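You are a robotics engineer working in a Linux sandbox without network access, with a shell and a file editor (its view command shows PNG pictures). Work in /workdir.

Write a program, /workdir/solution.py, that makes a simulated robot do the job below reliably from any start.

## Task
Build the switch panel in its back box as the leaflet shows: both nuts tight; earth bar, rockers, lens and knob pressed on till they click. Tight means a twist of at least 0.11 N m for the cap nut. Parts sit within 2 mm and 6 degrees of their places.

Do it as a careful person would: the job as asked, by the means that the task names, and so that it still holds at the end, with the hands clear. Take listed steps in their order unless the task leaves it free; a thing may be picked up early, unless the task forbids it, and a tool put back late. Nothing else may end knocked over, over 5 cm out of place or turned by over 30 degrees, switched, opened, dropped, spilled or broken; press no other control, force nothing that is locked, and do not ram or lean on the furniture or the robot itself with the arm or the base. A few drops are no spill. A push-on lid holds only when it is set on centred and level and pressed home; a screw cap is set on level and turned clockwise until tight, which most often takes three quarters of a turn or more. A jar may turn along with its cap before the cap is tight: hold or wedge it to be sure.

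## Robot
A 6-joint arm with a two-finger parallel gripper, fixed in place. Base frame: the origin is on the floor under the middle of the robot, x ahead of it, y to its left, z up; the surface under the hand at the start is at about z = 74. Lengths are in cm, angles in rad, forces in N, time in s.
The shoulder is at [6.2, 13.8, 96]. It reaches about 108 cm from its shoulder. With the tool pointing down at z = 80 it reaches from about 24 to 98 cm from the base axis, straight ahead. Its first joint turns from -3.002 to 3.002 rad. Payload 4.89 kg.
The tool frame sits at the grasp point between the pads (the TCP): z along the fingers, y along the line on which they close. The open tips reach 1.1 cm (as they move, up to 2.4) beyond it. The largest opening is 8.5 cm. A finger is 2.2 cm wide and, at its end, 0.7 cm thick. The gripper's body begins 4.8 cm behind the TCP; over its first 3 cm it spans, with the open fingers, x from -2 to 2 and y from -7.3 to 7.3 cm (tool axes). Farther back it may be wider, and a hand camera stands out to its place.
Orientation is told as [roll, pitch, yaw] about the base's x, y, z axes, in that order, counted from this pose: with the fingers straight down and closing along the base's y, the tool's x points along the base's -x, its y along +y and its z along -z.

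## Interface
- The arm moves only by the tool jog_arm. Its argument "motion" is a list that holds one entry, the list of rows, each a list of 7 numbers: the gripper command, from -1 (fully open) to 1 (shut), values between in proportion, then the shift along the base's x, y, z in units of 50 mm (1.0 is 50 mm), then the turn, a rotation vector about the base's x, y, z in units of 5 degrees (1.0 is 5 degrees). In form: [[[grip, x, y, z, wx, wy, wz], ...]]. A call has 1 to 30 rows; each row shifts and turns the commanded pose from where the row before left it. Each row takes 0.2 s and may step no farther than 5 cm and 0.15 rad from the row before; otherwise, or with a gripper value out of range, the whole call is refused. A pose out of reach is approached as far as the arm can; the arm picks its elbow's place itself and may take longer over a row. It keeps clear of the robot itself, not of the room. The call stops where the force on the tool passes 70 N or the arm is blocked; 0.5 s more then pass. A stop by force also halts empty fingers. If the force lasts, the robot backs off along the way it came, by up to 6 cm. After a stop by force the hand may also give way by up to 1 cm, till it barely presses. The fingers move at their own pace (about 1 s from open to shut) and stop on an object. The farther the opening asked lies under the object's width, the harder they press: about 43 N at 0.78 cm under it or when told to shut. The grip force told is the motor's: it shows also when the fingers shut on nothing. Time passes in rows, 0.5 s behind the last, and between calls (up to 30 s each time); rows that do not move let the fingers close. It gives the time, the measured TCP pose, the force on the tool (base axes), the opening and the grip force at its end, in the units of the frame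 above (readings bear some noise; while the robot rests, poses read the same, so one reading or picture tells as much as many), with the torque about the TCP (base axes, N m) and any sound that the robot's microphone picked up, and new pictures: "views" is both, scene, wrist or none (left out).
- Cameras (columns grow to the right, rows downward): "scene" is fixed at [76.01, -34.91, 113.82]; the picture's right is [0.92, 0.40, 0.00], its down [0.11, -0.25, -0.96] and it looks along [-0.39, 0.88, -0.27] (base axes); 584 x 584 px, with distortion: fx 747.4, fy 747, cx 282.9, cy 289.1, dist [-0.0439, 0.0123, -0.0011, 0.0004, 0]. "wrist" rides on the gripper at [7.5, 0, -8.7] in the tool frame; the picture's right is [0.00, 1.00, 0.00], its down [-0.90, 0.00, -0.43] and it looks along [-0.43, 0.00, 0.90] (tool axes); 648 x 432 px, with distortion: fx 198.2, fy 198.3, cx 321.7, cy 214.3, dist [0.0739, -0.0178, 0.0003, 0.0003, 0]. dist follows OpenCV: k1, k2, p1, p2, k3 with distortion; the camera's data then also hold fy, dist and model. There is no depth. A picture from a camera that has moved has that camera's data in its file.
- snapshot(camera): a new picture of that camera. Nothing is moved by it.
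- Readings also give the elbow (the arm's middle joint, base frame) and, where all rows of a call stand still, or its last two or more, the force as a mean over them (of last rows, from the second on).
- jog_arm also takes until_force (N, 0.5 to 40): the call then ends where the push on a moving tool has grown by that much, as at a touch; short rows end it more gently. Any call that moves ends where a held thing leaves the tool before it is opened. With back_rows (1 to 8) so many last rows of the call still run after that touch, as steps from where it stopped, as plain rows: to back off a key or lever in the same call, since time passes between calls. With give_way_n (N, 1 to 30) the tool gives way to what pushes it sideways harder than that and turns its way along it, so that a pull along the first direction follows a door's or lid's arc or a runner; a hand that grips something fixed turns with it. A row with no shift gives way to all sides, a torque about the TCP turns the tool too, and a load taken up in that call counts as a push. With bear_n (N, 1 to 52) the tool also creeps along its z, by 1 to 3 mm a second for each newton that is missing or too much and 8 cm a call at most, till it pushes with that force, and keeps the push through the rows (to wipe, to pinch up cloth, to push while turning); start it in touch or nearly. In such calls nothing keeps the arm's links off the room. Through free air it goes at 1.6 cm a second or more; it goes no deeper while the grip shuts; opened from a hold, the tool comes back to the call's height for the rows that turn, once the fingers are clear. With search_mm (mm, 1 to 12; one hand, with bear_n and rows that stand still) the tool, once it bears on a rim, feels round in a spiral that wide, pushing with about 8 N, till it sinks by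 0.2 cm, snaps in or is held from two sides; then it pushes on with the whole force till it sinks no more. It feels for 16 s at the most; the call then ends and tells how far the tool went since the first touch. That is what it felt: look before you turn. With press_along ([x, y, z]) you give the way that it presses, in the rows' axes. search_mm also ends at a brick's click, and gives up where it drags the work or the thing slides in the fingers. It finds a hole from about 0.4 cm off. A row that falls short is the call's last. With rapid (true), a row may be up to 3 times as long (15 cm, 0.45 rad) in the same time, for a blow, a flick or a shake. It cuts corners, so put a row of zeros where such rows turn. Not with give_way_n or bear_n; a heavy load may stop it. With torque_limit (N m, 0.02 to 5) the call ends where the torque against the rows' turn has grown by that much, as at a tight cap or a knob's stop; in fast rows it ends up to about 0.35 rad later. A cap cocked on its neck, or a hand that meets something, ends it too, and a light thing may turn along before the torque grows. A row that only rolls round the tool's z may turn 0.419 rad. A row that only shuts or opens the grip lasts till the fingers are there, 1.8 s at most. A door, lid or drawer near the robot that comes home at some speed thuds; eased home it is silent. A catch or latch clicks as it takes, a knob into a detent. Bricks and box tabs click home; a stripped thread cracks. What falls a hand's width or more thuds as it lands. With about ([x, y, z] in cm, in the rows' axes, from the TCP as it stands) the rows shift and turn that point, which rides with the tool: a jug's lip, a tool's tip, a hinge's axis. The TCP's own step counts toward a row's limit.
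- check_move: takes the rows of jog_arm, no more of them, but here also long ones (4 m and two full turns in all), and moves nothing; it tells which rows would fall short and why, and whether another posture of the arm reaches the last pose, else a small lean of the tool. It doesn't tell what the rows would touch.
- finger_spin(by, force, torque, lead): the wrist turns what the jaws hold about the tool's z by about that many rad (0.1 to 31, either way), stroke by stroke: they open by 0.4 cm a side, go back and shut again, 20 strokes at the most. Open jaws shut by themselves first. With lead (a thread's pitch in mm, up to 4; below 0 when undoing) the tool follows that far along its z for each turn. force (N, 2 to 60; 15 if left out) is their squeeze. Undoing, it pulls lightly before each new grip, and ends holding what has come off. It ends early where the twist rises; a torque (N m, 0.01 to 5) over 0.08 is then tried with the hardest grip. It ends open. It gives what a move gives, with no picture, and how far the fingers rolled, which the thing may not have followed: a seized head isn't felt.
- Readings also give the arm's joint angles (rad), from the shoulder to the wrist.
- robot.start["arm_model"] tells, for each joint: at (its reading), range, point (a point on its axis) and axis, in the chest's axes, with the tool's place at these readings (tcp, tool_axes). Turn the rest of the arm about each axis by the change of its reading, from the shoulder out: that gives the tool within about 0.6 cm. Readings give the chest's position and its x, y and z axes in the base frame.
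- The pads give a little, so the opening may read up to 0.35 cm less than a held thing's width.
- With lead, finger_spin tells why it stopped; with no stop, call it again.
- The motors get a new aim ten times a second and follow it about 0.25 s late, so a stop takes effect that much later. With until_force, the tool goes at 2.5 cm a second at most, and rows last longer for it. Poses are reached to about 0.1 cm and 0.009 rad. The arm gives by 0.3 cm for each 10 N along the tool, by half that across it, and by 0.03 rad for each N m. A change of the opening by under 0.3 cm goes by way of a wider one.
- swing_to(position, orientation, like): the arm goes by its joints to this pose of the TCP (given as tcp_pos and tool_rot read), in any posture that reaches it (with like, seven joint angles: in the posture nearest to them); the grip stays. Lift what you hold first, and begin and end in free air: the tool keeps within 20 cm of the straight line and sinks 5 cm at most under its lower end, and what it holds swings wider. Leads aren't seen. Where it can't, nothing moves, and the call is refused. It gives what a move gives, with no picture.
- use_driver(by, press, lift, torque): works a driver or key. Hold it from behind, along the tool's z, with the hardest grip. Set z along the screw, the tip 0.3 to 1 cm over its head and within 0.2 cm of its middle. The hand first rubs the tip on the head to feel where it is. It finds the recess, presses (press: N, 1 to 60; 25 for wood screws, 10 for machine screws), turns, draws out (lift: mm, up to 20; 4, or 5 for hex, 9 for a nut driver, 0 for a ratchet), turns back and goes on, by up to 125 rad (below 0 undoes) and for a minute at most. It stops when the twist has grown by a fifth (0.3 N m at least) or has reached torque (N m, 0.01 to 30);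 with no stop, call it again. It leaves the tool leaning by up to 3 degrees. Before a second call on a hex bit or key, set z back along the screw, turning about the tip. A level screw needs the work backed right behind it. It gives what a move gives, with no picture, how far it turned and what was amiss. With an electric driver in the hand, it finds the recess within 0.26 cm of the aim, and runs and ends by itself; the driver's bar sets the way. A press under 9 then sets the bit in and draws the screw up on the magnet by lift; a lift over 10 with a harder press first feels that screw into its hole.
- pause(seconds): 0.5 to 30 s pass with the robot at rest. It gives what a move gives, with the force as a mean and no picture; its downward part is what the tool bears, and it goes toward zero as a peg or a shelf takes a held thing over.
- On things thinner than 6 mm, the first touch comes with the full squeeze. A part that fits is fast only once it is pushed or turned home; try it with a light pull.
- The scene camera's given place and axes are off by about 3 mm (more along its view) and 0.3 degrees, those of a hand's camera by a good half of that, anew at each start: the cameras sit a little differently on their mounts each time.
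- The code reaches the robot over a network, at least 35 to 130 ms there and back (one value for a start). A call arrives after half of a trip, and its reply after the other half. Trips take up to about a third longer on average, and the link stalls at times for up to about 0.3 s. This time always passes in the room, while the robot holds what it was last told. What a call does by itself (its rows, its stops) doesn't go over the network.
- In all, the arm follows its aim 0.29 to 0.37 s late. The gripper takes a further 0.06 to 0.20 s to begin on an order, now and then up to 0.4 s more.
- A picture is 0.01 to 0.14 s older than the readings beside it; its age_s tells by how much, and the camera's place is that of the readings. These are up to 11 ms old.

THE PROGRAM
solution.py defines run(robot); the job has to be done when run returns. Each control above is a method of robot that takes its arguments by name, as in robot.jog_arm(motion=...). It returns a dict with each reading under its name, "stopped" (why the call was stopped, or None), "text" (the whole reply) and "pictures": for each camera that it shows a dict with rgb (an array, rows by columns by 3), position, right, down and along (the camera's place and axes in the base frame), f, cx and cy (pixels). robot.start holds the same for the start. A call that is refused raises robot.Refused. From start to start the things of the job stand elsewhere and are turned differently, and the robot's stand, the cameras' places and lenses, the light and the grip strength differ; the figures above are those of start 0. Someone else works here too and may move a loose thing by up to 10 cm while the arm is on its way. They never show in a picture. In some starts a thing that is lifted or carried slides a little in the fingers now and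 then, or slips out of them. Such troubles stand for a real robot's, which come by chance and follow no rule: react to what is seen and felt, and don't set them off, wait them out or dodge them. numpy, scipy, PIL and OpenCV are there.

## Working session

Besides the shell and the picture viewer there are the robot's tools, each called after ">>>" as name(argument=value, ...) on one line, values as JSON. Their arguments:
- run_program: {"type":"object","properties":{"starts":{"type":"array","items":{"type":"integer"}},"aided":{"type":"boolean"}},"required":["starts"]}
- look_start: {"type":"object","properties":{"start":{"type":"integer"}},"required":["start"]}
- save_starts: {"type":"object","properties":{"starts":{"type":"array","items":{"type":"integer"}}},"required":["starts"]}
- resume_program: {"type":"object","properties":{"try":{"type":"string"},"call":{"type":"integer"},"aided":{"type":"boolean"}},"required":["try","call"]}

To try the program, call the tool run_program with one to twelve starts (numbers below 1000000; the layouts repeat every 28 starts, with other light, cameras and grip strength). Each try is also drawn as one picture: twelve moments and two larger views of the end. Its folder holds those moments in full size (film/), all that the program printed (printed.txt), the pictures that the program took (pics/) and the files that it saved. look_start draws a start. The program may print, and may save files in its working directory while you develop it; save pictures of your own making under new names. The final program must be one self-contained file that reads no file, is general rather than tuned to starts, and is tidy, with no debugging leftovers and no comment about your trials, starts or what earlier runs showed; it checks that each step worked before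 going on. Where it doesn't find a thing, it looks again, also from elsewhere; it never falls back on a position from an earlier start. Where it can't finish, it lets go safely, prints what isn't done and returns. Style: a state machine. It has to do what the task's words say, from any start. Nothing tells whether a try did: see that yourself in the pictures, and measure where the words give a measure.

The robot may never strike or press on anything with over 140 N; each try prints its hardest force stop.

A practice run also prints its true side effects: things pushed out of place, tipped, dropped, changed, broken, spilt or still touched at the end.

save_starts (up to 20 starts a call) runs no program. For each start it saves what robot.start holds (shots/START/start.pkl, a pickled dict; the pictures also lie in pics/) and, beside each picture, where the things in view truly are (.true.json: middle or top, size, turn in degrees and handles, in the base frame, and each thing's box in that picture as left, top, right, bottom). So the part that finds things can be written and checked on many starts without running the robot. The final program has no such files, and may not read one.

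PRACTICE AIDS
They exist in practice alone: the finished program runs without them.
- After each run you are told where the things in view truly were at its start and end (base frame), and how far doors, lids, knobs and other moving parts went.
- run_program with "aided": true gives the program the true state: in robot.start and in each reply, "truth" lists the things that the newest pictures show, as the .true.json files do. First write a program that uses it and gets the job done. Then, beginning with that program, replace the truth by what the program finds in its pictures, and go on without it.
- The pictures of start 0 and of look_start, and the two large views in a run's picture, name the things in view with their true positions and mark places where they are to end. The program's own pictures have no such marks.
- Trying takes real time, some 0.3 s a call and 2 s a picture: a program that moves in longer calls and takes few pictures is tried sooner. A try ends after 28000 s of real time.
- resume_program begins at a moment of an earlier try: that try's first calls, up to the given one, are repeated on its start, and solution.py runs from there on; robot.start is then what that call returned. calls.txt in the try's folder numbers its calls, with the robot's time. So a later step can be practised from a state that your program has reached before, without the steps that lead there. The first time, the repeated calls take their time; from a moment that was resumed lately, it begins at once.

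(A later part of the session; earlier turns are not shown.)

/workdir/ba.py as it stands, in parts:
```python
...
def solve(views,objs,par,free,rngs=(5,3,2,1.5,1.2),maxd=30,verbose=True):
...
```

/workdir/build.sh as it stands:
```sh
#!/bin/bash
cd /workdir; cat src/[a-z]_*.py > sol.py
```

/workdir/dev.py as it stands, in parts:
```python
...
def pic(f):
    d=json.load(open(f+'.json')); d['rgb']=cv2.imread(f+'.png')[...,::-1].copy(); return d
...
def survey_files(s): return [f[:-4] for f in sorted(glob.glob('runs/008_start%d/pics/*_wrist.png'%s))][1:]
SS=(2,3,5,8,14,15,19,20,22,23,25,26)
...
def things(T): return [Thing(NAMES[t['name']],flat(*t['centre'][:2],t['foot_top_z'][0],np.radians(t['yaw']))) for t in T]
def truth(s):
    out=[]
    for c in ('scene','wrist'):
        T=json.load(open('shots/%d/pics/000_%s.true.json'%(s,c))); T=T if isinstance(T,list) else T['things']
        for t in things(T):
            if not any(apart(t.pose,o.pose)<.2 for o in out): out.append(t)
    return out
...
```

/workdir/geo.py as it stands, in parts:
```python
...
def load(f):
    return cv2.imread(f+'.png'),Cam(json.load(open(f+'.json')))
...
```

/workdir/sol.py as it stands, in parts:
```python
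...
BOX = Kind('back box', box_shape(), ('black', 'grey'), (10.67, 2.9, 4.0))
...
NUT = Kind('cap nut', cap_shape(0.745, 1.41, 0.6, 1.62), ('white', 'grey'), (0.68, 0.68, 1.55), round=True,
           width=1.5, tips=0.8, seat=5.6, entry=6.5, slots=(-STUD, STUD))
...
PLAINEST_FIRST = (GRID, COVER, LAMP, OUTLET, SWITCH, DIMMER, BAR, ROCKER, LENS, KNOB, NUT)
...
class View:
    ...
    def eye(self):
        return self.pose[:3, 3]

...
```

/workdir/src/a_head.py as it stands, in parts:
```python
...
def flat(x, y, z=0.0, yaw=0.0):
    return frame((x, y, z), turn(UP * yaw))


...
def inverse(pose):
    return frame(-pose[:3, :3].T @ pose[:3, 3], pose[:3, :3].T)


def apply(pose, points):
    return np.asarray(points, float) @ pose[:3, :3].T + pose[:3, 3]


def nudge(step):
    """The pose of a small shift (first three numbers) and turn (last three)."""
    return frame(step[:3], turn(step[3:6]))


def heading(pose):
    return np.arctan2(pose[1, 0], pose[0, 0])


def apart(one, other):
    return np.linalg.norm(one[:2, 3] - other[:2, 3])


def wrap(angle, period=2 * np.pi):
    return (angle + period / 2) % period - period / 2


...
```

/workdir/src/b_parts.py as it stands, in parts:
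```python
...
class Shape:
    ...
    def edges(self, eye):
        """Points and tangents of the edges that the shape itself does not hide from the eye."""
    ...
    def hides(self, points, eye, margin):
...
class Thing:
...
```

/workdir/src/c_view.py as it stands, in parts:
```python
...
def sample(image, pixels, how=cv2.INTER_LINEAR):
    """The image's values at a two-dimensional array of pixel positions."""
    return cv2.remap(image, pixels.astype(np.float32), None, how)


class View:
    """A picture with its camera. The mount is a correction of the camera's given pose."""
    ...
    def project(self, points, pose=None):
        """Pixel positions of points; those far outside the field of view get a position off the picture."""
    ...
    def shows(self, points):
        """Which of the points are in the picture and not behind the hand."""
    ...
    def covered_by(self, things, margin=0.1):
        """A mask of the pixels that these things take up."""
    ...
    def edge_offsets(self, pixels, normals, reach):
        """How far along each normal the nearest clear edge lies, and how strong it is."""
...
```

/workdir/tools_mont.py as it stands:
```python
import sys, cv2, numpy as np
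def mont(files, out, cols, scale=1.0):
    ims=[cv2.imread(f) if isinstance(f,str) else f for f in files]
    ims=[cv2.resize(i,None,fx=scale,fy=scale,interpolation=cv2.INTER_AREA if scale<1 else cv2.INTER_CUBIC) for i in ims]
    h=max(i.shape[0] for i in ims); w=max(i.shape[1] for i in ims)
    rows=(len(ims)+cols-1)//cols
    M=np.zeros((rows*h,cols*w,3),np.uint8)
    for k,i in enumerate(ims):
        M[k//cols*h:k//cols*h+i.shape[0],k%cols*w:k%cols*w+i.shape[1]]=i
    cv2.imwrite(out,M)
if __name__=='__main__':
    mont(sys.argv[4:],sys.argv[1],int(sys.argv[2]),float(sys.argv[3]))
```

View /workdir/tmp/m.png

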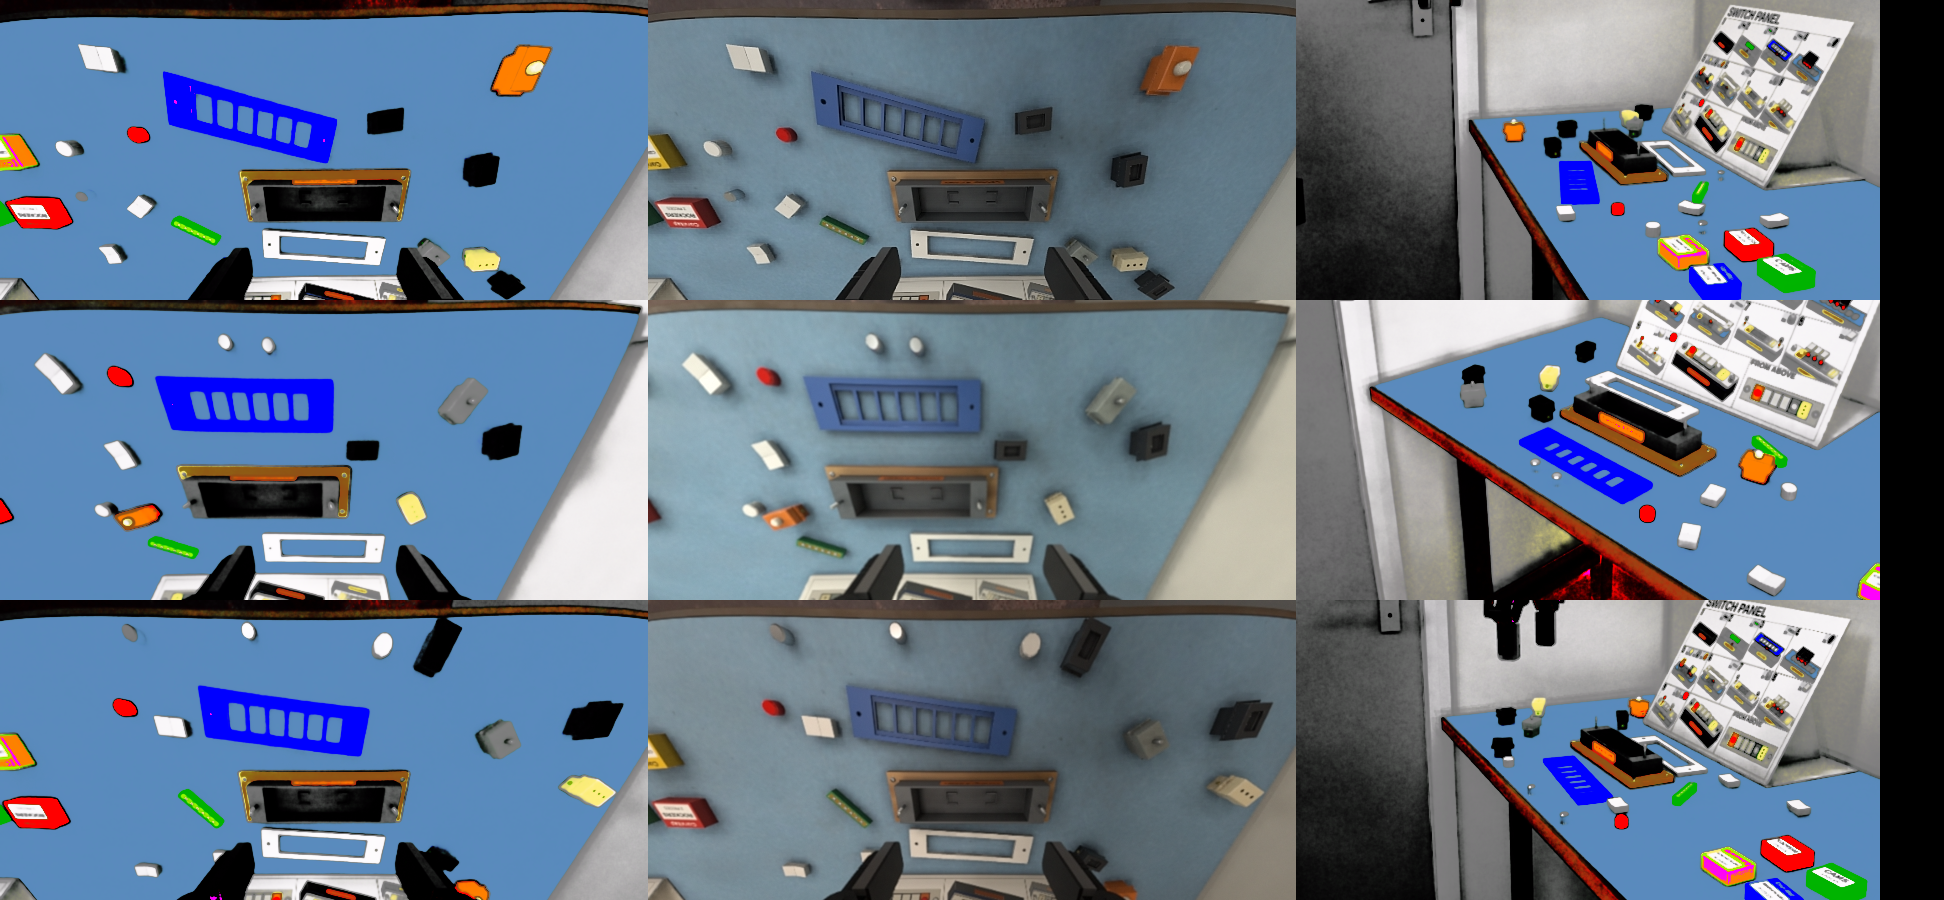

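```bash
cd /workdir; cat > src/d_find.py <<'E'

# ---------------------------------------------------------------- finding things

ON_BENCH = (0, 1, 5)
ANY_WAY = (0, 1, 2, 3, 4, 5)


def edge_misses(shape, pose, view, reach, others):
    """The shape's edge points in a view, their normals there, and how far off the picture's edges are."""
    points, tangents = shape.edges(apply(inverse(pose), view.eye))
    world = apply(pose, points)
    shown = view.shows(world)
    for other in others:
        back = inverse(other.pose)
        shown &= ~other.kind.shape.hides(apply(back, world), apply(back, view.eye), 0.03)
    if shown.sum() < 5:
        return None
    world = world[shown]
    pixels = view.project(world)
    way = view.project(apply(pose, (points + 0.01 * tangents)[shown])) - pixels
    normals = way[:, ::-1] * (1, -1) / np.linalg.norm(way, axis=1, keepdims=True).clip(1e-9)
    span = max(1.3, reach * view.focal[0] / np.linalg.norm(pose[:3, 3] - view.eye))
    return (world, pixels, normals, span) + view.edge_offsets(pixels, normals, span)


def fit_edges(shape, pose, views, free=ON_BENCH, reaches=(0.3, 0.2, 0.12, 0.06, 0.06), others=(), calibrate=False):
    """Moves a pose, and if asked the camera's mount, until the shape's edges lie on those of the pictures.

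    Returns the pose and the share of its edge points that lie on an edge.
    """
    small, support = 1e-4, 0.0
    steps = np.eye(6) * small
    stiffness = np.array([1, 1, 1, 3, 3, 3.0])
    damping = np.diag(np.r_[stiffness[list(free)], 4 * stiffness if calibrate else []])
    for reach in reaches:
        rows, misses, weights, scales = [], [], [], []
        for view in views:
            found = edge_misses(shape, pose, view, reach, others)
            if found is None:
                continue
            world, pixels, normals, span, offsets, strength = found
            moved = [view.project(apply(pose @ nudge(steps[k]) @ inverse(pose), world)) for k in free]
            if calibrate:
                moved += [view.project(world, view.pose @ nudge(step)) for step in steps]
            rows.append(np.stack([((there - pixels) * normals).sum(1) / small for there in moved], 1))
            misses.append(offsets)
            weights.append(np.where(strength > 4, strength.clip(None, 30) / 30, 0))
            scales.append(np.full(len(offsets), max(0.3, span / 5)))
        if not rows:
            return pose, 0.0
        rows, misses, weights, scales = map(np.concatenate, (rows, misses, weights, scales))
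        weights = weights * (abs(rows).max(1) < 1e4)
        trust = weights
        for _ in range(8):
            change = np.linalg.solve(rows.T @ (rows * trust[:, None]) + damping, rows.T @ (misses * trust))
            left = misses - rows @ change
            trust = weights / (1 + (left / scales) ** 2)
        step = np.zeros(6)
        step[list(free)] = change[:len(free)]
        pose = pose @ nudge(step)
        if calibrate:
            for view in views:
                view.pose = view.pose @ nudge(change[len(free):])
        support = np.mean((abs(left) < 0.6) & (weights > 0))
    return pose, support


class Chart:
    """A level grid of cells around a pose, onto which pictures are laid."""

    def __init__(self, pose, half_x, half_y, cell=0.2):
        self.pose, self.cell = pose, cell
        self.x, self.y = np.meshgrid(np.arange(-half_x, half_x, cell), np.arange(-half_y, half_y, cell))

    def colour(self, views, names, z, known=()):
        """The share of these colours at a height, steep and near views first, and where any view sees."""
        points = apply(self.pose, np.dstack([self.x, self.y, np.full(self.x.shape, z)]))
        coarse = points[1::3, 1::3]
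        total, weights = np.zeros(self.x.shape), np.zeros(self.x.shape)
        for view in views:
            way = view.eye - coarse
            weight = view.shows(coarse.reshape(-1, 3)).reshape(coarse.shape[:2]) * way[..., 2] ** 2 / (way ** 2).sum(2) ** 2
            if weight.any():
                pixels = view.project(points)
                weight = cv2.resize(weight, self.x.shape[::-1], interpolation=cv2.INTER_NEAREST) * (pixels.min(2) > 0)
                weight *= 1 - sample(view.covered_by(known), pixels, cv2.INTER_NEAREST)
                total += weight * sample(view.colour(*names), pixels)
                weights += weight
        return (total / (weights + 1e-12)).astype(np.float32), (weights > 0).astype(np.float32)

    def mean(self, image, outer, inner, yaw, rounded=False):
        """The image's mean between two rectangles or circles around each cell."""
        count = int(np.hypot(*outer) / self.cell) + 1
        x, y = np.meshgrid(*[np.arange(-count, count + 1) * self.cell] * 2)
        x, y = abs(x * np.cos(yaw) + y * np.sin(yaw)), abs(y * np.cos(yaw) - x * np.sin(yaw))

        def within(half):
            depth = half[0] - np.hypot(x, y) if rounded else np.minimum(half[0] - x, half[1] - y)
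            return (depth / self.cell + 0.5).clip(0, 1) * (half[0] > 0)

        kernel = within(outer) - within(inner)
        return cv2.filter2D(image, -1, (kernel / kernel.sum()).astype(np.float32), borderType=cv2.BORDER_CONSTANT)

    def peaks(self, scores, yaws, least, count, spacing):
        """The best poses, with their scores, from one image of scores for each yaw."""
        best, which = np.max(scores, 0), np.argmax(scores, 0)
        found = []
        while len(found) < count and best.max() > least:
            cell = np.unravel_index(best.argmax(), best.shape)
            found.append((self.pose @ flat(self.x[cell], self.y[cell], 0, yaws[which[cell]]), float(best[cell])))
            best[np.hypot(self.x - self.x[cell], self.y - self.y[cell]) < spacing] = -1
        return found


def box_guesses(view, pose, half_x, half_y):
    """Likely poses of the box: a dark top on a wooden base that stands on the bench."""
    chart = Chart(pose, half_x, half_y, 0.4)
    dark, wood, bench = (chart.colour([view], names, z)[0]
                         for names, z in ((('black',), 4.0), (('wood', 'brass'), 1.0), (('bench',), 0.0)))
    yaws = np.arange(0, np.pi, 0.06)
    scores = [chart.mean(dark, (10.4, 2.7), (0, 0), yaw) * chart.mean(wood, (12.5, 4.1), (10.9, 3.1), yaw)
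              * (chart.mean(bench, (14.5, 6), (13, 4.6), yaw) + 0.2) for yaw in yaws]
    return chart.peaks(scores, yaws, 0.03, 2, 12)


def top_guesses(kind, views, chart, known, count):
    """Likely poses of a kind, from the colour and size of its top face."""
    half, height = np.array(kind.face[:2]), kind.face[2]
    colour, seen = chart.colour(views, kind.colours, height, known)
    yaws = [0.0] if kind.round else np.linspace(0, np.pi, int(8 + 4 * half.max()), endpoint=False)
    scores = []
    for yaw in yaws:
        face, ring = (half - 0.08, kind.hole, yaw, kind.round), (half + 0.8, half + 0.2, yaw, kind.round)
        scores.append(chart.mean(colour, *face) / chart.mean(seen, *face).clip(0.7)
                      - chart.mean(colour, *ring) / chart.mean(seen, *ring).clip(0.3))
    return chart.peaks(scores, yaws, 0.25, count, 1.5 * half.min() + 0.5)


def match_outline(kind, pose, views, known):
    """The poses near a guess that put a part's outline best on what is not bench, best first."""
    half = np.array(kind.face[:2])
    body = kind.shape.points[::max(1, len(kind.shape.points) // 70)]
    body = body - np.c_[0.06 * np.sign(body[:, :2]), np.zeros(len(body))]
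    angle = np.linspace(0, 2 * np.pi, 24, endpoint=False)
    rim = np.c_[np.cos(angle), np.sin(angle)]
    if not kind.round:
        rim /= abs(rim).max(1, keepdims=True)
    face, ring = (np.c_[rim * (half + grown), np.full(len(rim), kind.face[2])] for grown in (-0.15, 0.25))
    shifts = np.stack(np.meshgrid(*[np.arange(-1.05, 1.1, 0.15)] * 2, [0.0]), -1).reshape(-1, 1, 3)
    turns = [0.0] if kind.round else np.arange(-7, 8) * 0.13 / max(1, half.max() / 2) ** 1.3
    scores = np.zeros((len(turns), len(shifts)))
    for view in views:
        covered = view.covered_by(known) > 0
        solid = cv2.GaussianBlur(np.where(covered, 0.6, 1 - view.colour('bench')).astype(np.float32), (0, 0), 1)
        top = cv2.GaussianBlur(np.where(covered, 0.5, view.colour(*kind.colours)).astype(np.float32), (0, 0), 1)
        for points, image, weight in ((body, solid, 0.0 if kind is NUT else 2.0), (face, top, 1.0), (ring, top, -0.5)):
            shown = view.shows(apply(pose, points))
            if shown.any():
                for row, yaw in enumerate(turns):
                    pixels = view.project(apply(pose @ flat(0, 0, 0, yaw), points[shown]) + shifts)
                    scores[row] += weight * sample(image, pixels).sum(1) / len(points)
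    return [flat(*shifts[scores[row].argmax(), 0]) @ pose @ flat(0, 0, 0, turns[row])
            for row in np.argsort(-scores.max(1))[:3]]


def likeness(thing, views, known):
    """How well the pictures show the part's colour on its top face and something else around it."""
    kind, half = thing.kind, np.array(thing.kind.face[:2])
    chart = Chart(thing.pose, *(half + 1.2), 0.1)
    colour, seen = chart.colour(views, kind.colours, kind.face[2], known)
    x, y = abs(chart.x), abs(chart.y)
    out = np.hypot(x, y) - half[0] if kind.round else np.maximum(x - half[0], y - half[1])
    face = (out < -0.1) & ((x > kind.hole[0]) | (y > kind.hole[1]))
    ring = (out > 0.25) & (out < 0.8)
    return colour[face].sum() / max(seen[face].sum(), 0.6 * face.sum()) - colour[ring].sum() / max(seen[ring].sum(), 1)


def nearest_views(views, thing, count=3):
    middle = apply(thing.pose, [(0, 0, thing.kind.face[2])])
    return sorted((view for view in views if view.shows(middle)[0]),
                  key=lambda view: np.linalg.norm(view.eye - middle))[:count]


def find(kind, views, chart, known, count):
    """Parts of a kind on the chart, best first; known things are left out of the pictures."""
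    found = []
    for guess, _ in top_guesses(kind, views, chart, known, count):
        near = nearest_views(views, Thing(kind, guess))
        others = [thing for thing in known if apart(thing.pose, guess) < 18]
        free = ON_BENCH[:2] if kind.round else ON_BENCH
        fits = [fit_edges(kind.shape, pose, near, free, others=others)
                for pose in match_outline(kind, guess, near, others)]
        pose, support = max(fits, key=lambda fit: fit[1])
        thing = Thing(kind, pose)
        thing.like = likeness(thing, near, others); thing.support = support
        thing.score = support * max(0.0, thing.like)
        found.append(thing)
    found.sort(key=lambda thing: -thing.score)
    return [thing for rank, thing in enumerate(found)
            if all(apart(thing.pose, better.pose) > 1.6 * min(kind.face[:2]) for better in found[:rank])]


def facing_robot(pose):
    """The box's pose with its y pointing away from the robot."""
    return pose if pose[:2, 1] @ pose[:2, 3] > 0 else pose @ flat(0, 0, 0, np.pi)

E
./build.sh; cat > tmp/t2.py <<'E'
import sys; sys.path.insert(0,'.')
from dev import *
B={}
for s in range(28):
    st=pickle.load(open('shots/%d/start.pkl'%s,'rb')); v=View(st['pictures']['scene']); t=time.time()
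    g=box_guesses(v,flat(55,0,74),55,100); p=facing_robot(g[0][0]); p2,sup=fit_edges(BOX.shape,p,[v],reaches=(.8,.5,.3,.2,.1))
    line='%d %s %.1f %s | %s %.1f %.2f'%(s,p[:2,3].round(1),np.degrees(heading(p)),[round(x[1],2) for x in g],p2[:2,3].round(1),np.degrees(heading(p2)),sup); B[s]=(p2,np.eye(4))
    if s in SS:
        F=survey_files(s); w=view(F[0],s); g=box_guesses(w,p,25,25); p=facing_robot(g[0][0]); p,sup=fit_edges(BOX.shape,p,[w],reaches=(.8,.5,.3,.2,.1))
        V=[view(f,s) for f in F[:11]]
        p3,sup3=fit_edges(BOX.shape,p,V[7:]+[V[2],V[5]],reaches=(.45,.4,.3,.2,.12,.06,.06,.06),calibrate=True); m=inverse(V[2].given)@V[2].pose; B[s]=(p3,m)
        p4,sup4=fit_edges(BOX.shape,p3,V[7:]+[V[2],V[5]],free=(0,1,2,5),reaches=(.06,.06,.06,.06),calibrate=True)
        line+=' | %.2f %.2f %s %.2f %.2f m %s %s z %.3f'%(g[0][1],sup,p3[:2,3].round(2),np.degrees(heading(p3)),sup3,m[:3,3].round(2),np.degrees(Rotation.from_matrix(m[:3,:3]).as_rotvec()).round(2),p4[2,3])
    print(line,'%.1fs'%(time.time()-t))
pickle.dump(B,open('tmp/B.pkl','wb'))
E
python3 tmp/t2.py
```

```text
0 [39.6 64.8] -45.9 [0.35, 0.11] | [38.8 65.6] -45.0 0.75 3.3s
1 [36.  60.8] -45.9 [0.33, 0.1] | [35.7 61.2] -45.1 0.95 3.1s
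2 [47.2 56.8] -42.5 [0.38, 0.13] | [47.1 58.1] -45.5 0.89 | 0.34 0.83 [46.31 57.6 ] -44.92 0.83 m [0.06 0.04 0.05] [-0.02 -0.11  0.06] z 73.998 5.0s
3 [36.8 58.8] -42.5 [0.31, 0.09] | [36.2 59.2] -44.6 0.82 | 0.37 0.79 [35.7 61.1] -44.82 0.86 m [ 0.07  0.08 -0.24] [ 0.17  0.35 -0.05] z 74.002 5.0s
4 [36.4 59.6] -45.9 [0.29, 0.11] | [35.5 60.5] -44.6 0.82 3.2s
5 [50.4 62.4] -45.9 [0.26, 0.09] | [50.5 62.3] -45.3 0.88 | 0.37 0.64 [49.86 61.12] -43.82 0.78 m [-0.06 -0.1   0.24] [ 0.25  0.42 -1.08] z 73.968 4.8s
6 [51.2 68. ] -45.9 [0.34, 0.11] | [50.4 69.3] -45.2 0.89 3.2s
7 [53.2 64.4] -45.9 [0.33, 0.1] | [53.1 64.9] -45.2 0.88 3.1s
8 [45.2 57.6] -45.9 [0.32, 0.12] | [44.  58.7] -44.9 0.69 | 0.37 0.68 [42.76 61.15] -45.00 0.86 m [-0.06 -0.08  0.38] [-0.04 -0.46  0.09] z 73.960 4.9s
9 [46.8 64.4] -45.9 [0.33, 0.12] | [45.9 65.2] -45.3 0.74 3.2s
10 [28.8 66.8] -42.5 [0.33, 0.08] | [28.8 67. ] -44.7 0.82 3.8s
11 [36.  67.6] -45.9 [0.34, 0.1] | [35.4 68.1] -45.0 0.94 3.2s
12 [42.8 60.8] -42.5 [0.25, 0.1] | [42.2 62. ] -44.7 0.81 3.1s
13 [40.  64.4] -45.9 [0.32, 0.09] | [39.7 64.6] -45.0 0.87 3.0s
14 [47.2 62.8] -45.9 [0.33, 0.1] | [46.4 63.7] -44.9 0.78 | 0.34 0.88 [46.33 64.71] -44.97 0.85 m [-0.04 -0.07 -0.08] [ 0.07  0.12 -0.08] z 74.051 4.6s
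15 [39.6 57.2] -45.9 [0.28, 0.09] | [39.1 57.7] -45.1 0.84 | 0.38 0.84 [39.27 57.61] -44.37 0.82 m [ 0.11 -0.08  0.02] [-0.03  0.15 -0.43] z 74.019 4.8s
16 [32.4 62.4] -42.5 [0.35, 0.12] | [32.  63.7] -44.6 0.83 3.1s
17 [32.8 66. ] -42.5 [0.33, 0.09] | [32.5 66.4] -44.9 0.67 2.8s
18 [33.2 63.6] -45.9 [0.35, 0.1] | [33.7 63.1] -44.7 0.62 2.9s
19 [47.2 64. ] -45.9 [0.34, 0.13] | [46.2 65. ] -44.9 0.93 | 0.39 0.88 [46.33 64.72] -44.54 0.82 m [-0.14  0.25  0.05] [ 0.07 -0.15 -0.25] z 73.958 4.3s
20 [42.8 60.4] -42.5 [0.32, 0.09] | [42.7 61. ] -45.4 0.85 | 0.34 0.81 [42.75 61.13] -45.11 0.76 m [-0.19  0.04  0.05] [ 0.03 -0.16  0.08] z 73.973 4.1s
21 [50.8 66. ] -42.5 [0.31, 0.08] | [50.2 67.1] -44.8 0.76 3.0s
22 [ 45.2 -56.8] -135.3 [0.35, 0.1] | [ 45.8 -56.7] -134.9 0.81 | 0.37 0.85 [ 47.03 -56.9 ] -134.84 0.86 m [-0.01 -0.11  0.16] [-0.01 -0.09  0.08] z 73.960 4.4s
23 [53.6 64. ] -45.9 [0.34, 0.11] | [52.9 64.6] -44.7 0.89 | 0.35 0.86 [53.43 64.33] -44.20 0.75 m [-0.08  0.09  0.18] [-0.08  0.22 -0.66] z 73.959 4.2s
24 [44. 60.] -45.9 [0.33, 0.1] | [43.4 60.5] -45.0 0.80 2.4s
25 [51.2 61.2] -42.5 [0.32, 0.11] | [50.9 61.8] -45.3 0.90 | 0.37 0.88 [49.88 61.19] -44.83 0.84 m [ 0.01 -0.01 -0.16] [-0.12  0.01 -0.27] z 74.007 4.3s
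26 [73.2 -8.4] -90.6 [0.37, 0.11] | [72.9 -7.6] -89.7 0.85 | 0.40 0.69 [73.5  -7.06] -89.72 0.84 m [-0.05 -0.19  0.25] [ 0.01 -0.03 -0.22] z 73.991 4.3s
27 [52.  66.8] -45.9 [0.23, 0.1] | [51.  67.4] -45.3 0.82 3.0s
```

```bash
cd /workdir; cat > tmp/t3.py <<'E'
import sys; sys.path.insert(0,'.')
from dev import *
B=pickle.load(open('tmp/B.pkl','rb'))
for s in SS:
    F=survey_files(s); w=view(F[0],s); g=box_guesses(w,B[s][0],25,25); p=facing_robot(g[0][0]); p,sup=fit_edges(BOX.shape,p,[w],reaches=(.8,.5,.3,.2,.1))
    line='%d %.2f'%(s,np.degrees(heading(p)))
    for sel,re in (([7,8,9,10,2,5],(.45,.4,.3,.3,.2,.2,.12,.12)+(.06,)*12),(range(11),(.45,.4,.3,.2,.12,.06,.06,.06)),(range(11),(.45,.4,.3,.3,.2,.2,.12,.12)+(.06,)*12)):
        V=[view(F[i],s) for i in sel]
        p3,sup3=fit_edges(BOX.shape,p,V,reaches=re,calibrate=True); m=inverse(V[2].given)@V[2].pose
        line+=' | %s %.2f %.2f %s'%(p3[:2,3].round(2),np.degrees(heading(p3)),sup3,m[:3,3].round(2))
    print(line); B[s]=(p3,m)
pickle.dump(B,open('tmp/B.pkl','wb'))
E
python3 tmp/t3.py
```

```text
2 -44.89 | [46.31 57.6 ] -44.92 0.84 [0.06 0.04 0.05] | [46.31 57.6 ] -44.97 0.84 [0.03 0.05 0.05] | [46.31 57.6 ] -44.97 0.84 [0.03 0.05 0.05]
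3 -44.89 | [35.7 61.1] -44.81 0.86 [ 0.07  0.08 -0.24] | [35.7 61.1] -44.91 0.88 [ 0.09  0.07 -0.26] | [35.7 61.1] -44.91 0.88 [ 0.09  0.07 -0.26]
5 -45.12 | [49.86 61.12] -43.82 0.78 [-0.06 -0.1   0.24] | [49.86 61.13] -44.95 0.72 [-0.01 -0.12  0.24] | [49.86 61.13] -44.95 0.72 [-0.01 -0.12  0.24]
8 -44.88 | [42.76 61.15] -45.00 0.86 [-0.06 -0.08  0.38] | [42.75 61.16] -44.96 0.87 [-0.1  -0.09  0.38] | [42.75 61.16] -44.96 0.87 [-0.1  -0.09  0.38]
14 -45.11 | [46.33 64.71] -44.96 0.85 [-0.04 -0.07 -0.08] | [46.33 64.72] -44.97 0.86 [-0.05 -0.06 -0.09] | [46.33 64.72] -44.97 0.86 [-0.05 -0.06 -0.09]
15 -44.81 | [39.27 57.6 ] -44.37 0.82 [ 0.11 -0.08  0.03] | [39.25 57.6 ] -44.93 0.78 [ 0.13 -0.05 -0.01] | [39.25 57.6 ] -44.93 0.79 [ 0.13 -0.05 -0.01]
19 -45.03 | [46.33 64.72] -44.54 0.82 [-0.14  0.25  0.05] | [46.32 64.73] -44.93 0.78 [-0.18  0.25  0.04] | [46.32 64.73] -44.93 0.78 [-0.18  0.25  0.04]
20 -45.00 | [42.76 61.13] -45.11 0.77 [-0.2   0.04  0.05] | [42.76 61.15] -45.01 0.75 [-0.24  0.04  0.01] | [42.76 61.15] -45.01 0.75 [-0.24  0.04  0.01]
22 -134.83 | [ 47.03 -56.9 ] -134.84 0.85 [-0.01 -0.11  0.16] | [ 47.02 -56.89] -134.99 0.86 [-0.02 -0.1   0.15] | [ 47.02 -56.89] -134.99 0.86 [-0.02 -0.1   0.15]
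23 -44.66 | [53.43 64.32] -44.18 0.75 [-0.08  0.08  0.18] | [53.37 64.34] -44.93 0.72 [-0.08  0.15  0.1 ] | [53.37 64.34] -44.92 0.72 [-0.08  0.15  0.1 ]
25 -45.02 | [49.88 61.19] -44.83 0.84 [ 0.01 -0.01 -0.16] | [49.86 61.19] -45.00 0.83 [-0.03  0.   -0.18] | [49.86 61.19] -45.00 0.83 [-0.03  0.   -0.18]
26 -90.00 | [73.5  -7.06] -89.72 0.84 [-0.05 -0.19  0.25] | [73.5  -7.05] -89.95 0.83 [-0.05 -0.2   0.24] | [73.5  -7.05] -89.95 0.83 [-0.05 -0.2   0.24]
```

```bash
cd /workdir; cat > tmp/t4.py <<'E'
import sys; sys.path.insert(0,'.')
from dev import *
np.set_printoptions(suppress=True,linewidth=200)
B=pickle.load(open('tmp/B.pkl','rb'))
for s in (5,23,3):
    F=survey_files(s); p,m=B[s]; print(s)
    for i in range(11):
        v=view(F[i],s,mount=m); q,sup=fit_edges(BOX.shape,p,[v],reaches=(.3,.2,.12,.06,.06,.06)); d=inverse(p)@q
        q2,sup2=fit_edges(BOX.shape,q,[v],free=ANY_WAY,reaches=(.2,.12,.06,.06,.06)); d2=inverse(p)@q2
        print(i,pic(F[i])['age_s'],d[:2,3].round(2),np.degrees(heading(d)).round(2),round(sup,2),'|',d2[:3,3].round(2),np.degrees(Rotation.from_matrix(d2[:3,:3]).as_rotvec()).round(2),round(sup2,2))
E
python3 tmp/t4.py; sed -n 1,30p runs/008_start5/printed.txt | cut -c1-150
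```

```text
5
0 0.131 [-0.16  0.04] -0.12 0.84 | [-0.15  0.02  0.01] [-0.26  0.39  0.05] 0.85
1 0.119 [-0.19 -0.01] -0.02 0.79 | [-0.16 -0.   -0.08] [-0.17  0.2  -0.01] 0.87
2 0.12 [0.11 0.03] -0.04 0.86 | [0.11 0.   0.01] [-0.35  0.11 -0.  ] 0.88
3 0.133 [0.01 0.01] -0.11 0.9 | [-0.02  0.02 -0.03] [-0.03  0.03 -0.09] 0.89
4 0.128 [ 0.   -0.02] -0.03 0.97 | [-0.03 -0.01  0.01] [ 0.11  0.24 -0.04] 0.94
5 0.115 [-0.15  0.  ] -0.04 0.92 | [-0.15  0.01  0.  ] [ 0.28  0.32 -0.08] 0.94
6 0.112 [ 0.01 -0.02] -0.06 0.89 | [-0.01 -0.03  0.02] [-0.06  0.01 -0.06] 0.89
7 0.111 [-0.01  0.01] -0.04 0.65 | [ 0.02  0.01 -0.05] [-0.09  0.32  0.05] 0.75
8 0.132 [-0.01  0.01] 0.17 0.91 | [-0.02  0.02  0.03] [0.26 0.05 0.13] 0.89
9 0.106 [0.01 0.01] -0.1 0.85 | [0.01 0.02 0.04] [ 0.37  0.3  -0.04] 0.89
10 0.106 [ 0.   -0.02] 0.1 0.8 | [ 0.01 -0.03  0.01] [-0.07  0.1   0.21] 0.82
23
0 0.118 [0.12 0.09] 0.24 0.89 | [0.1  0.03 0.11] [-0.38 -0.22  0.17] 0.89
1 0.117 [-0.04  0.01] -0.03 0.92 | [-0.15 -0.07  0.12] [-0.56  0.13 -0.02] 0.92
2 0.113 [0.07 0.  ] 0.0 0.87 | [ 0.05 -0.06  0.11] [-0.51 -0.16 -0.04] 0.95
3 0.103 [ 0.12 -0.04] 0.04 0.89 | [ 0.14 -0.07  0.03] [-0.43 -0.18  0.01] 0.89
4 0.118 [-0.04  0.02] -0.03 0.88 | [-0.06  0.01 -0.02] [-0.09  0.05 -0.04] 0.88
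5 0.107 [-0.07 -0.02] -0.02 0.92 | [-0.09 -0.02  0.13] [-0.03  0.16  0.  ] 0.94
6 0.131 [-0.04 -0.01] -0.03 0.82 | [-0.16 -0.08  0.15] [-0.36  0.16  0.04] 0.89
7 0.115 [0.03 0.02] -0.03 0.77 | [0.03 0.   0.04] [-0.15  0.01 -0.02] 0.86
8 0.113 [-0.03 -0.06] -0.22 0.49 | [-0.01 -0.25  0.05] [-2.97 -0.52  0.14] 0.53
9 0.12 [ 0.   -0.01] -0.3 0.64 | [0.03 0.   0.15] [-0.09 -0.26 -0.2 ] 0.71
10 0.131 [ 0.01 -0.01] 0.19 0.81 | [ 0.01 -0.   -0.02] [-0.07 -0.06  0.14] 0.84
3
0 0.033 [0.02 0.03] 0.16 0.82 | [ 0.02 -0.03  0.  ] [-0.85  0.12  0.21] 0.87
1 0.055 [-0.01  0.01] -0.06 0.9 | [ 0.01 -0.01 -0.01] [-0.33 -0.02 -0.09] 0.9
2 0.033 [0.03 0.03] -0.06 0.91 | [0.03 0.01 0.  ] [-0.31  0.11 -0.02] 0.93
3 0.045 [ 0.01 -0.01] -0.02 0.88 | [ 0.   -0.   -0.01] [ 0.1  -0.04 -0.04] 0.88
4 0.04 [-0. -0.] 0.04 0.96 | [0.03 0.01 0.02] [ 0.29 -0.16  0.06] 0.96
5 0.029 [0.   0.01] -0.08 0.93 | [0.   0.01 0.03] [-0.05  0.1  -0.08] 0.94
6 0.05 [-0.03 -0.01] -0.01 0.89 | [-0.01 -0.02 -0.03] [-0.14 -0.01 -0.01] 0.9
7 0.05 [0.   0.01] -0.05 0.77 | [ 0.01 -0.01 -0.01] [-0.33  0.17  0.01] 0.75
8 0.052 [ 0.01 -0.  ] 0.02 0.93 | [ 0.02 -0.    0.04] [-0.02 -0.22  0.04] 0.95
9 0.053 [-0.01 -0.01] -0.08 0.83 | [ 0.01 -0.01  0.06] [ 0.13 -0.12 -0.08] 0.89
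10 0.055 [-0.01 -0.  ] 0.12 0.85 | [-0.   -0.01  0.01] [-0.01  0.03  0.15] 0.86
go [ 54.78  11.86 104.  ] err [-0.1  -0.01  0.04] [0.0, 0.0, 0.0] F [0.3, 0.4, -0.5] w 8.53 0.1 t 1.0
go [ 44.62  54.82 104.  ] err [0.19 0.08 0.35] [-0.007, 0.003, 0.789] F [0.8, 0.1, 0.5] w 8.53 0.1 t 3.8
go [28.36 78.15 96.  ] err [0.2  0.01 0.22] [-0.007, 0.002, 0.787] F [-0.6, 0.2, -0.2] w 8.53 0.1 t 5.9
go [48.15 58.35 96.  ] err [-0.03  0.3   0.12] [0.002, 0.0, 0.789] F [1.0, -0.5, -0.1] w 8.53 0.1 t 8.1
go [67.95 38.56 96.  ] err [-0.17  0.03 -0.25] [0.0, 0.0, 0.787] F [0.8, 0.0, 0.6] w 8.53 0.0 t 11.3
go [77.15 47.75 96.  ] err [-0.07  0.02 -0.07] [0.0, 0.0, 0.787] F [0.6, -0.2, 0.4] w 8.53 0.2 t 13.7
go [57.35 67.55 96.  ] err [-0.1  -0.07  0.2 ] [-0.002, 0.0, 0.787] F [-0.4, 0.1, 0.0] w 8.53 0.0 t 15.9
STOP None t: 18.8
tcp_pos: [34.92, 80.31, 96.55]
tool_rot: [0.0, 0.0, 0.787]
ft_force: [-0.1, 1.4, 0.3]
wrist_torque: [-0.01, 0.0, -0.01]
width: 8.53
grasp_force: 0.1
joint angles: [1.068, 0.974, 0.0, 0.574, 1.548, 1.571, 0.279]
elbow: [22.31, 31.15, 119.92]
joints allow a turn about the tool's z of: [2.618, -3.316]
chest position: [-0.02, -0.0, 95.97]
chest axes: [[1.0, 0.0, 0.0], [0.0, 1.0, 0.0], [0.0, 0.0, 1.0]]
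go [35.21 80.89 96.  ] err [-0.29 -0.58  0.55] [0.0, 0.0, 0.787] F [-0.1, 1.4, 0.3] w 8.53 0.1 t 18.8
go [50.28 60.48 92.  ] err [ 0.32  0.36 -0.37] [0.0, 0.0, 0.789] F [0.4, 0.2, -0.2] w 8.53 0.0 t 21.7
STOP None t: 23.1
tcp_pos: [52.67, 63.22, 83.06]
tool_rot: [0.0, 0.002, 0.787]
ft_force: [-0.2, 0.2, -0.1]
wrist_torque: [0.01, 0.02, -0.01]
width: 8.53
grasp_force: 0.1
joint angles: [0.764, 0.853, 0.0, 1.157, 2.007, 1.571, -0.024]
elbow: [28.89, 22.57, 124.0]
```

```bash
cd /workdir; cat > tmp/t5.py <<'E'
import sys; sys.path.insert(0,'.')
from dev import *
np.set_printoptions(suppress=True,linewidth=200)
B=pickle.load(open('tmp/B.pkl','rb'))
for s in [int(a) for a in sys.argv[1:]]:
    F=survey_files(s); p,m=B[s]; V=[view(f,s,mount=m) for f in F[:7]]; T=truth(s); t0=time.time()
    known=[Thing(BOX,p)]; chart=Chart(p@flat(3,-3),45,25); line='%d: '%s
    for kind in PLAINEST_FIRST:
        n=len(kind.slots); f=find(kind,V,chart,known,n+3); known+=f[:n]; line+=kind.name[:4]+' '
        for k,t in enumerate(f[:n+1]):
            g=min((x for x in T if x.kind is kind),key=lambda x:apart(x.pose,t.pose)); d=apart(g.pose,t.pose); a=0 if kind.round else abs(np.degrees(wrap(heading(g.pose)-heading(t.pose),np.pi)))
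            if k<n: line+='%.2f*%.2f%s '%(t.like,t.support,'' if d<.22 and a<4 else ' !!(%.1f,%.0f)'%(d,a))
            else: line+='[%.2f] '%t.score
    print(line,'%.0fs'%(time.time()-t0),flush=True)
E
export OMP_NUM_THREADS=1; python3 tmp/t5.py 2 3 5 8 14 15 > tmp/o1 & python3 tmp/t5.py 19 20 22 23 25 26 > tmp/o2; wait; cat tmp/o1 tmp/o2
```

```text
2: grid 0.97*0.84 [0.28] cove 0.94*0.95 [0.08] lamp 0.39*0.69 outl 0.81*0.70 [0.13] swit 0.65*0.74 0.64*0.70 0.58*0.36 !!(17.4,40) [0.20] dimm 0.65*0.69 [0.21] eart 0.76*0.61 [0.15] rock 0.84*0.93 0.89*0.79 0.83*0.74 [0.28] lens 0.94*0.65 [0.27] knob 0.80*0.73 [0.20] cap  0.94*0.69 0.97*0.61 [0.16]  36s
3: grid 0.97*0.90 [0.29] cove 0.95*0.98 [0.15] lamp 0.52*0.82 [0.06] outl 0.84*0.74 [0.14] swit 0.79*0.79 0.81*0.76 0.68*0.78 [0.23] dimm 0.87*0.64 [0.13] eart 0.62*0.74 [0.09] rock 0.92*0.88 0.92*0.78 0.88*0.74 [0.37] lens 0.97*0.69 [0.31] knob 0.93*0.64 [0.23] cap  0.92*0.68 0.96*0.65 [0.20]  37s
5: grid 0.96*0.72 [0.26] cove 0.94*0.77 [0.17] lamp 0.83*0.59 [0.06] outl 0.66*0.62 [0.17] swit 0.87*0.74 0.72*0.67 0.76*0.58 [0.24] dimm 0.75*0.69 [0.14] eart 0.72*0.61 [0.23] rock 0.87*0.82 0.90*0.70 0.93*0.61 [0.41] lens 0.90*0.70 [0.28] knob 0.86*0.54 [0.25] cap  0.91*0.56 0.92*0.52 [0.18]  39s
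8: grid 0.98*0.91 [0.30] cove 0.94*0.99 [0.19] lamp 0.71*0.76 [0.08] outl 0.65*0.88 [0.14] swit 0.80*0.74 0.72*0.80 0.63*0.82 [0.25] dimm 0.81*0.82 [0.20] eart 0.76*0.90 [0.00] rock 0.91*0.96 0.92*0.88 0.90*0.82 [0.40] lens 0.93*0.89 [0.42] knob 0.94*0.73 [0.27] cap  0.95*0.74 0.95*0.70 [0.21]  37s
14: grid 0.98*0.90 [0.28] cove 0.90*0.97 [0.17] lamp 0.76*0.68 [0.05] outl 0.85*0.80 [0.15] swit 0.86*0.75 0.78*0.74 0.68*0.80 [0.24] dimm 0.73*0.76 [0.00] eart 0.60*0.75 [0.20] rock 0.90*0.93 0.94*0.84 0.94*0.72 [0.36] lens 0.94*0.70 [0.27] knob 0.91*0.73 [0.27] cap  0.98*0.79 0.94*0.58 [0.18]  42s
15: grid 0.97*0.88 [0.28] cove 0.94*0.80 [0.11] lamp 0.44*0.74 [0.10] outl 0.86*0.69 [0.17] swit 0.79*0.82 0.67*0.75 0.68*0.68 [0.18] dimm 0.89*0.77 [0.15] eart 0.81*0.79 [0.34] rock 0.87*0.77 0.89*0.66 0.94*0.58 [0.40] lens 0.94*0.73 [0.29] knob 0.89*0.70 [0.25] cap  0.97*0.72 0.95*0.72 [0.23]  38s
19: grid 0.98*0.83 [0.28] cove 0.94*0.99 [0.12] lamp 0.39*0.63 [0.00] outl 0.78*0.85 [0.15] swit 0.91*0.78 0.74*0.81 0.64*0.71 [0.23] dimm 0.89*0.72 [0.15] eart 0.73*0.75 [0.25] rock 0.92*0.84 0.88*0.75 0.91*0.72 [0.36] lens 0.95*0.71 [0.31] knob 0.92*0.65 [0.25] cap  0.89*0.80 0.87*0.68 [0.18]  36s
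20: grid 0.97*0.86 [0.28] cove 0.95*0.95 [0.18] lamp 0.62*0.80 [0.02] outl 0.67*0.77 [0.14] swit 0.90*0.70 0.76*0.68 0.65*0.61 [0.22] dimm 0.83*0.67 [0.18] eart 0.68*0.60 [0.14] rock 0.91*0.85 0.89*0.80 0.87*0.77 [0.31] lens 0.95*0.55 [0.22] knob 0.90*0.70 [0.21] cap  0.96*0.61 0.96*0.53 [0.18]  36s
22: grid 0.96*0.85 [0.27] cove 0.94*0.98 [0.12] lamp 0.70*0.75 [0.00] outl 0.79*0.76 [0.14] swit 0.74*0.82 0.72*0.78 0.67*0.77 [0.18] dimm 0.82*0.77 [0.18] eart 0.80*0.77 [0.18] rock 0.87*0.92 0.89*0.88 0.92*0.82 [0.36] lens 0.94*0.79 [0.36] knob 0.90*0.78 [0.25] cap  0.96*0.72 0.92*0.74 [0.22]  40s
23: grid 0.96*0.87 !!(0.5,0) [0.30] cove 0.94*0.89 !!(0.3,0) [0.21] lamp 0.53*0.80 !!(0.3,0) [0.01] outl 0.66*0.84 !!(0.3,0) [0.33] swit 0.89*0.71 !!(0.3,1) 0.72*0.83 !!(0.3,1) 0.83*0.68 !!(0.4,0) [0.27] dimm 0.85*0.69 !!(0.4,1) [0.15] eart 0.66*0.80 !!(0.3,1) [0.26] rock 0.85*0.83 !!(0.3,1) 0.88*0.75 !!(0.4,0) 0.86*0.57 !!(0.6,0) [0.32] lens 0.93*0.85 !!(0.4,0) [0.31] knob 0.83*0.56 !!(0.6,0) [0.33] cap  0.97*0.70 !!(0.4,0) 0.96*0.61 !!(0.3,0) [0.29]  36s
25: grid 0.96*0.90 [0.29] cove 0.94*0.99 [0.15] lamp 0.45*0.76 [0.07] outl 0.58*0.69 [0.16] swit 0.93*0.68 0.87*0.64 0.68*0.77 [0.23] dimm 0.79*0.67 [0.14] eart 0.71*0.73 [0.23] rock 0.93*0.88 0.92*0.84 0.92*0.81 [0.38] lens 0.97*0.79 [0.25] knob 0.93*0.76 [0.31] cap  0.95*0.73 0.93*0.66 [0.19]  41s
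26: grid 0.97*0.90 [0.29] cove 0.95*0.99 [0.12] lamp 0.46*0.77 [0.00] outl 0.69*0.83 [0.15] swit 0.89*0.85 0.85*0.80 0.81*0.76 [0.12] dimm 0.84*0.79 [0.21] eart 0.69*0.85 [0.31] rock 0.94*0.92 0.94*0.91 0.96*0.82 [0.40] lens 0.96*0.83 [0.32] knob 0.93*0.83 [0.31] cap  0.90*0.77 0.95*0.70 [0.15]  39s
```

```bash
cd /workdir; cat > tmp/t6.py <<'E'
import sys; sys.path.insert(0,'.')
from dev import *
np.set_printoptions(suppress=True,linewidth=200)
B=pickle.load(open('tmp/B.pkl','rb')); o=[]
for s in (2,5,20,22,23,26):
    F=survey_files(s); p,m=B[s]; V=[view(f,s,mount=m) for f in F[:7]]
    ch=Chart(p,60,40,.2); b=np.max([ch.colour([v],('bench',),0)[0] for v in V],0); seen=ch.colour(V,('bench',),0)[1]
    im=np.dstack([b*255,b*200+(1-seen)*80,b*120]).astype(np.uint8)[::-1].copy(); 
    for x in range(-60,60,10): cv2.line(im,((x+60)*5,0),((x+60)*5,400),(0,0,255),1)
    for y in range(-40,40,10): cv2.line(im,(0,(40-y)*5-1),(600,(40-y)*5-1),(0,0,255),1)
    o.append(im)
mont(o,'tmp/m.png',3,1)
A=np.array([[*apply(inverse(B[s][0]),t.pose[:3,3])[:2],s] for s in range(28) for t in truth(s)]); print(A[:,:2].min(0),A[:,:2].max(0)); print(A[np.argsort(A[:,0])[:8]].round(1).tolist()); print(A[np.argsort(-A[:,1])[:10]].round(1).tolist())
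T2=things(json.load(open('runs/008_start23/truth.json')))
print([(a.pose[:2,3]-min(T2,key=lambda b:apart(a.pose,b.pose)).pose[:2,3]).round(1).tolist() for a in truth(23)][:6])
s=23; F=survey_files(s); p,m=B[s]; V=[view(f,s,mount=m) for f in F[:7]]
for t in truth(23)[:8]:
    q,sup=fit_edges(t.kind.shape,t.pose,nearest_views(V,t),reaches=(.5,.4,.3,.2,.1,.06)); print(t.kind.name,t.pose[:2,3],(q-t.pose)[:2,3].round(2),round(sup,2))
print(pickle.load(open('shots/23/start.pkl','rb'))['text'])
E
python3 tmp/t6.py; grep -n "chest" runs/008_start23/printed.txt | head
```

```text
[-39.92448923 -21.86189238] [36.9008601  22.41088405]
[[-39.9, -0.8, 18.0], [-38.5, 4.6, 3.0], [-37.3, -10.0, 27.0], [-36.9, -15.7, 23.0], [-36.6, -1.3, 19.0], [-34.5, 6.6, 26.0], [-33.5, -12.2, 24.0], [-33.4, 8.2, 10.0]]
[[22.8, 22.4, 4.0], [24.1, 20.8, 24.0], [26.8, 20.7, 13.0], [-25.5, 20.1, 15.0], [-27.3, 18.4, 19.0], [-31.5, 17.4, 5.0], [-32.3, 16.7, 8.0], [-28.1, 16.2, 0.0], [-28.2, 16.0, 22.0], [-27.1, 15.4, 20.0]]
[[0.0, 0.0], [0.0, 0.0], [0.0, 0.0], [0.0, 0.0], [0.0, 0.0], [0.0, 0.0]]
grid [34.7 62. ] [0.24 0.06] 0.67
lamp [46.9 87. ] [-0.08 -0.25] 0.79
switch [43.5 65.1] [-0.07 -0.41] 0.69
switch [41.5 79. ] [-0.16 -0.26] 0.82
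switch [25.8 76.1] [-0.08 -0.32] 0.7
dimmer [16.1 79.3] [-0.13 -0.35] 0.68
outlet [35.2 74.1] [-0.05 -0.34] 0.84
cover [58.7 74.6] [-0.09 -0.31] 0.88
t: 0.0
tcp_pos: [23.03, 48.97, 106.47]
tool_rot: [0.0, 0.0, 0.0]
ft_force: [0.6, 0.1, 0.4]
wrist_torque: [0.0, -0.04, 0.03]
width: 8.5
grasp_force: 0.1
joint angles: [0.974, 0.038, 0.0, 1.731, 1.772, 1.571, 0.974]
elbow: [6.41, 1.83, 138.43]
chest position: [-0.0, -0.01, 96.03]
chest axes: [[1.0, 0.0, 0.0], [0.0, 1.0, 0.0], [0.0, 0.0, 1.0]]
30:chest position: [-0.01, 0.0, 96.03]
31:chest axes: [[1.0, 0.0003, 0.0], [-0.0003, 1.0, -0.0001], [0.0, 0.0001, 1.0]]
```

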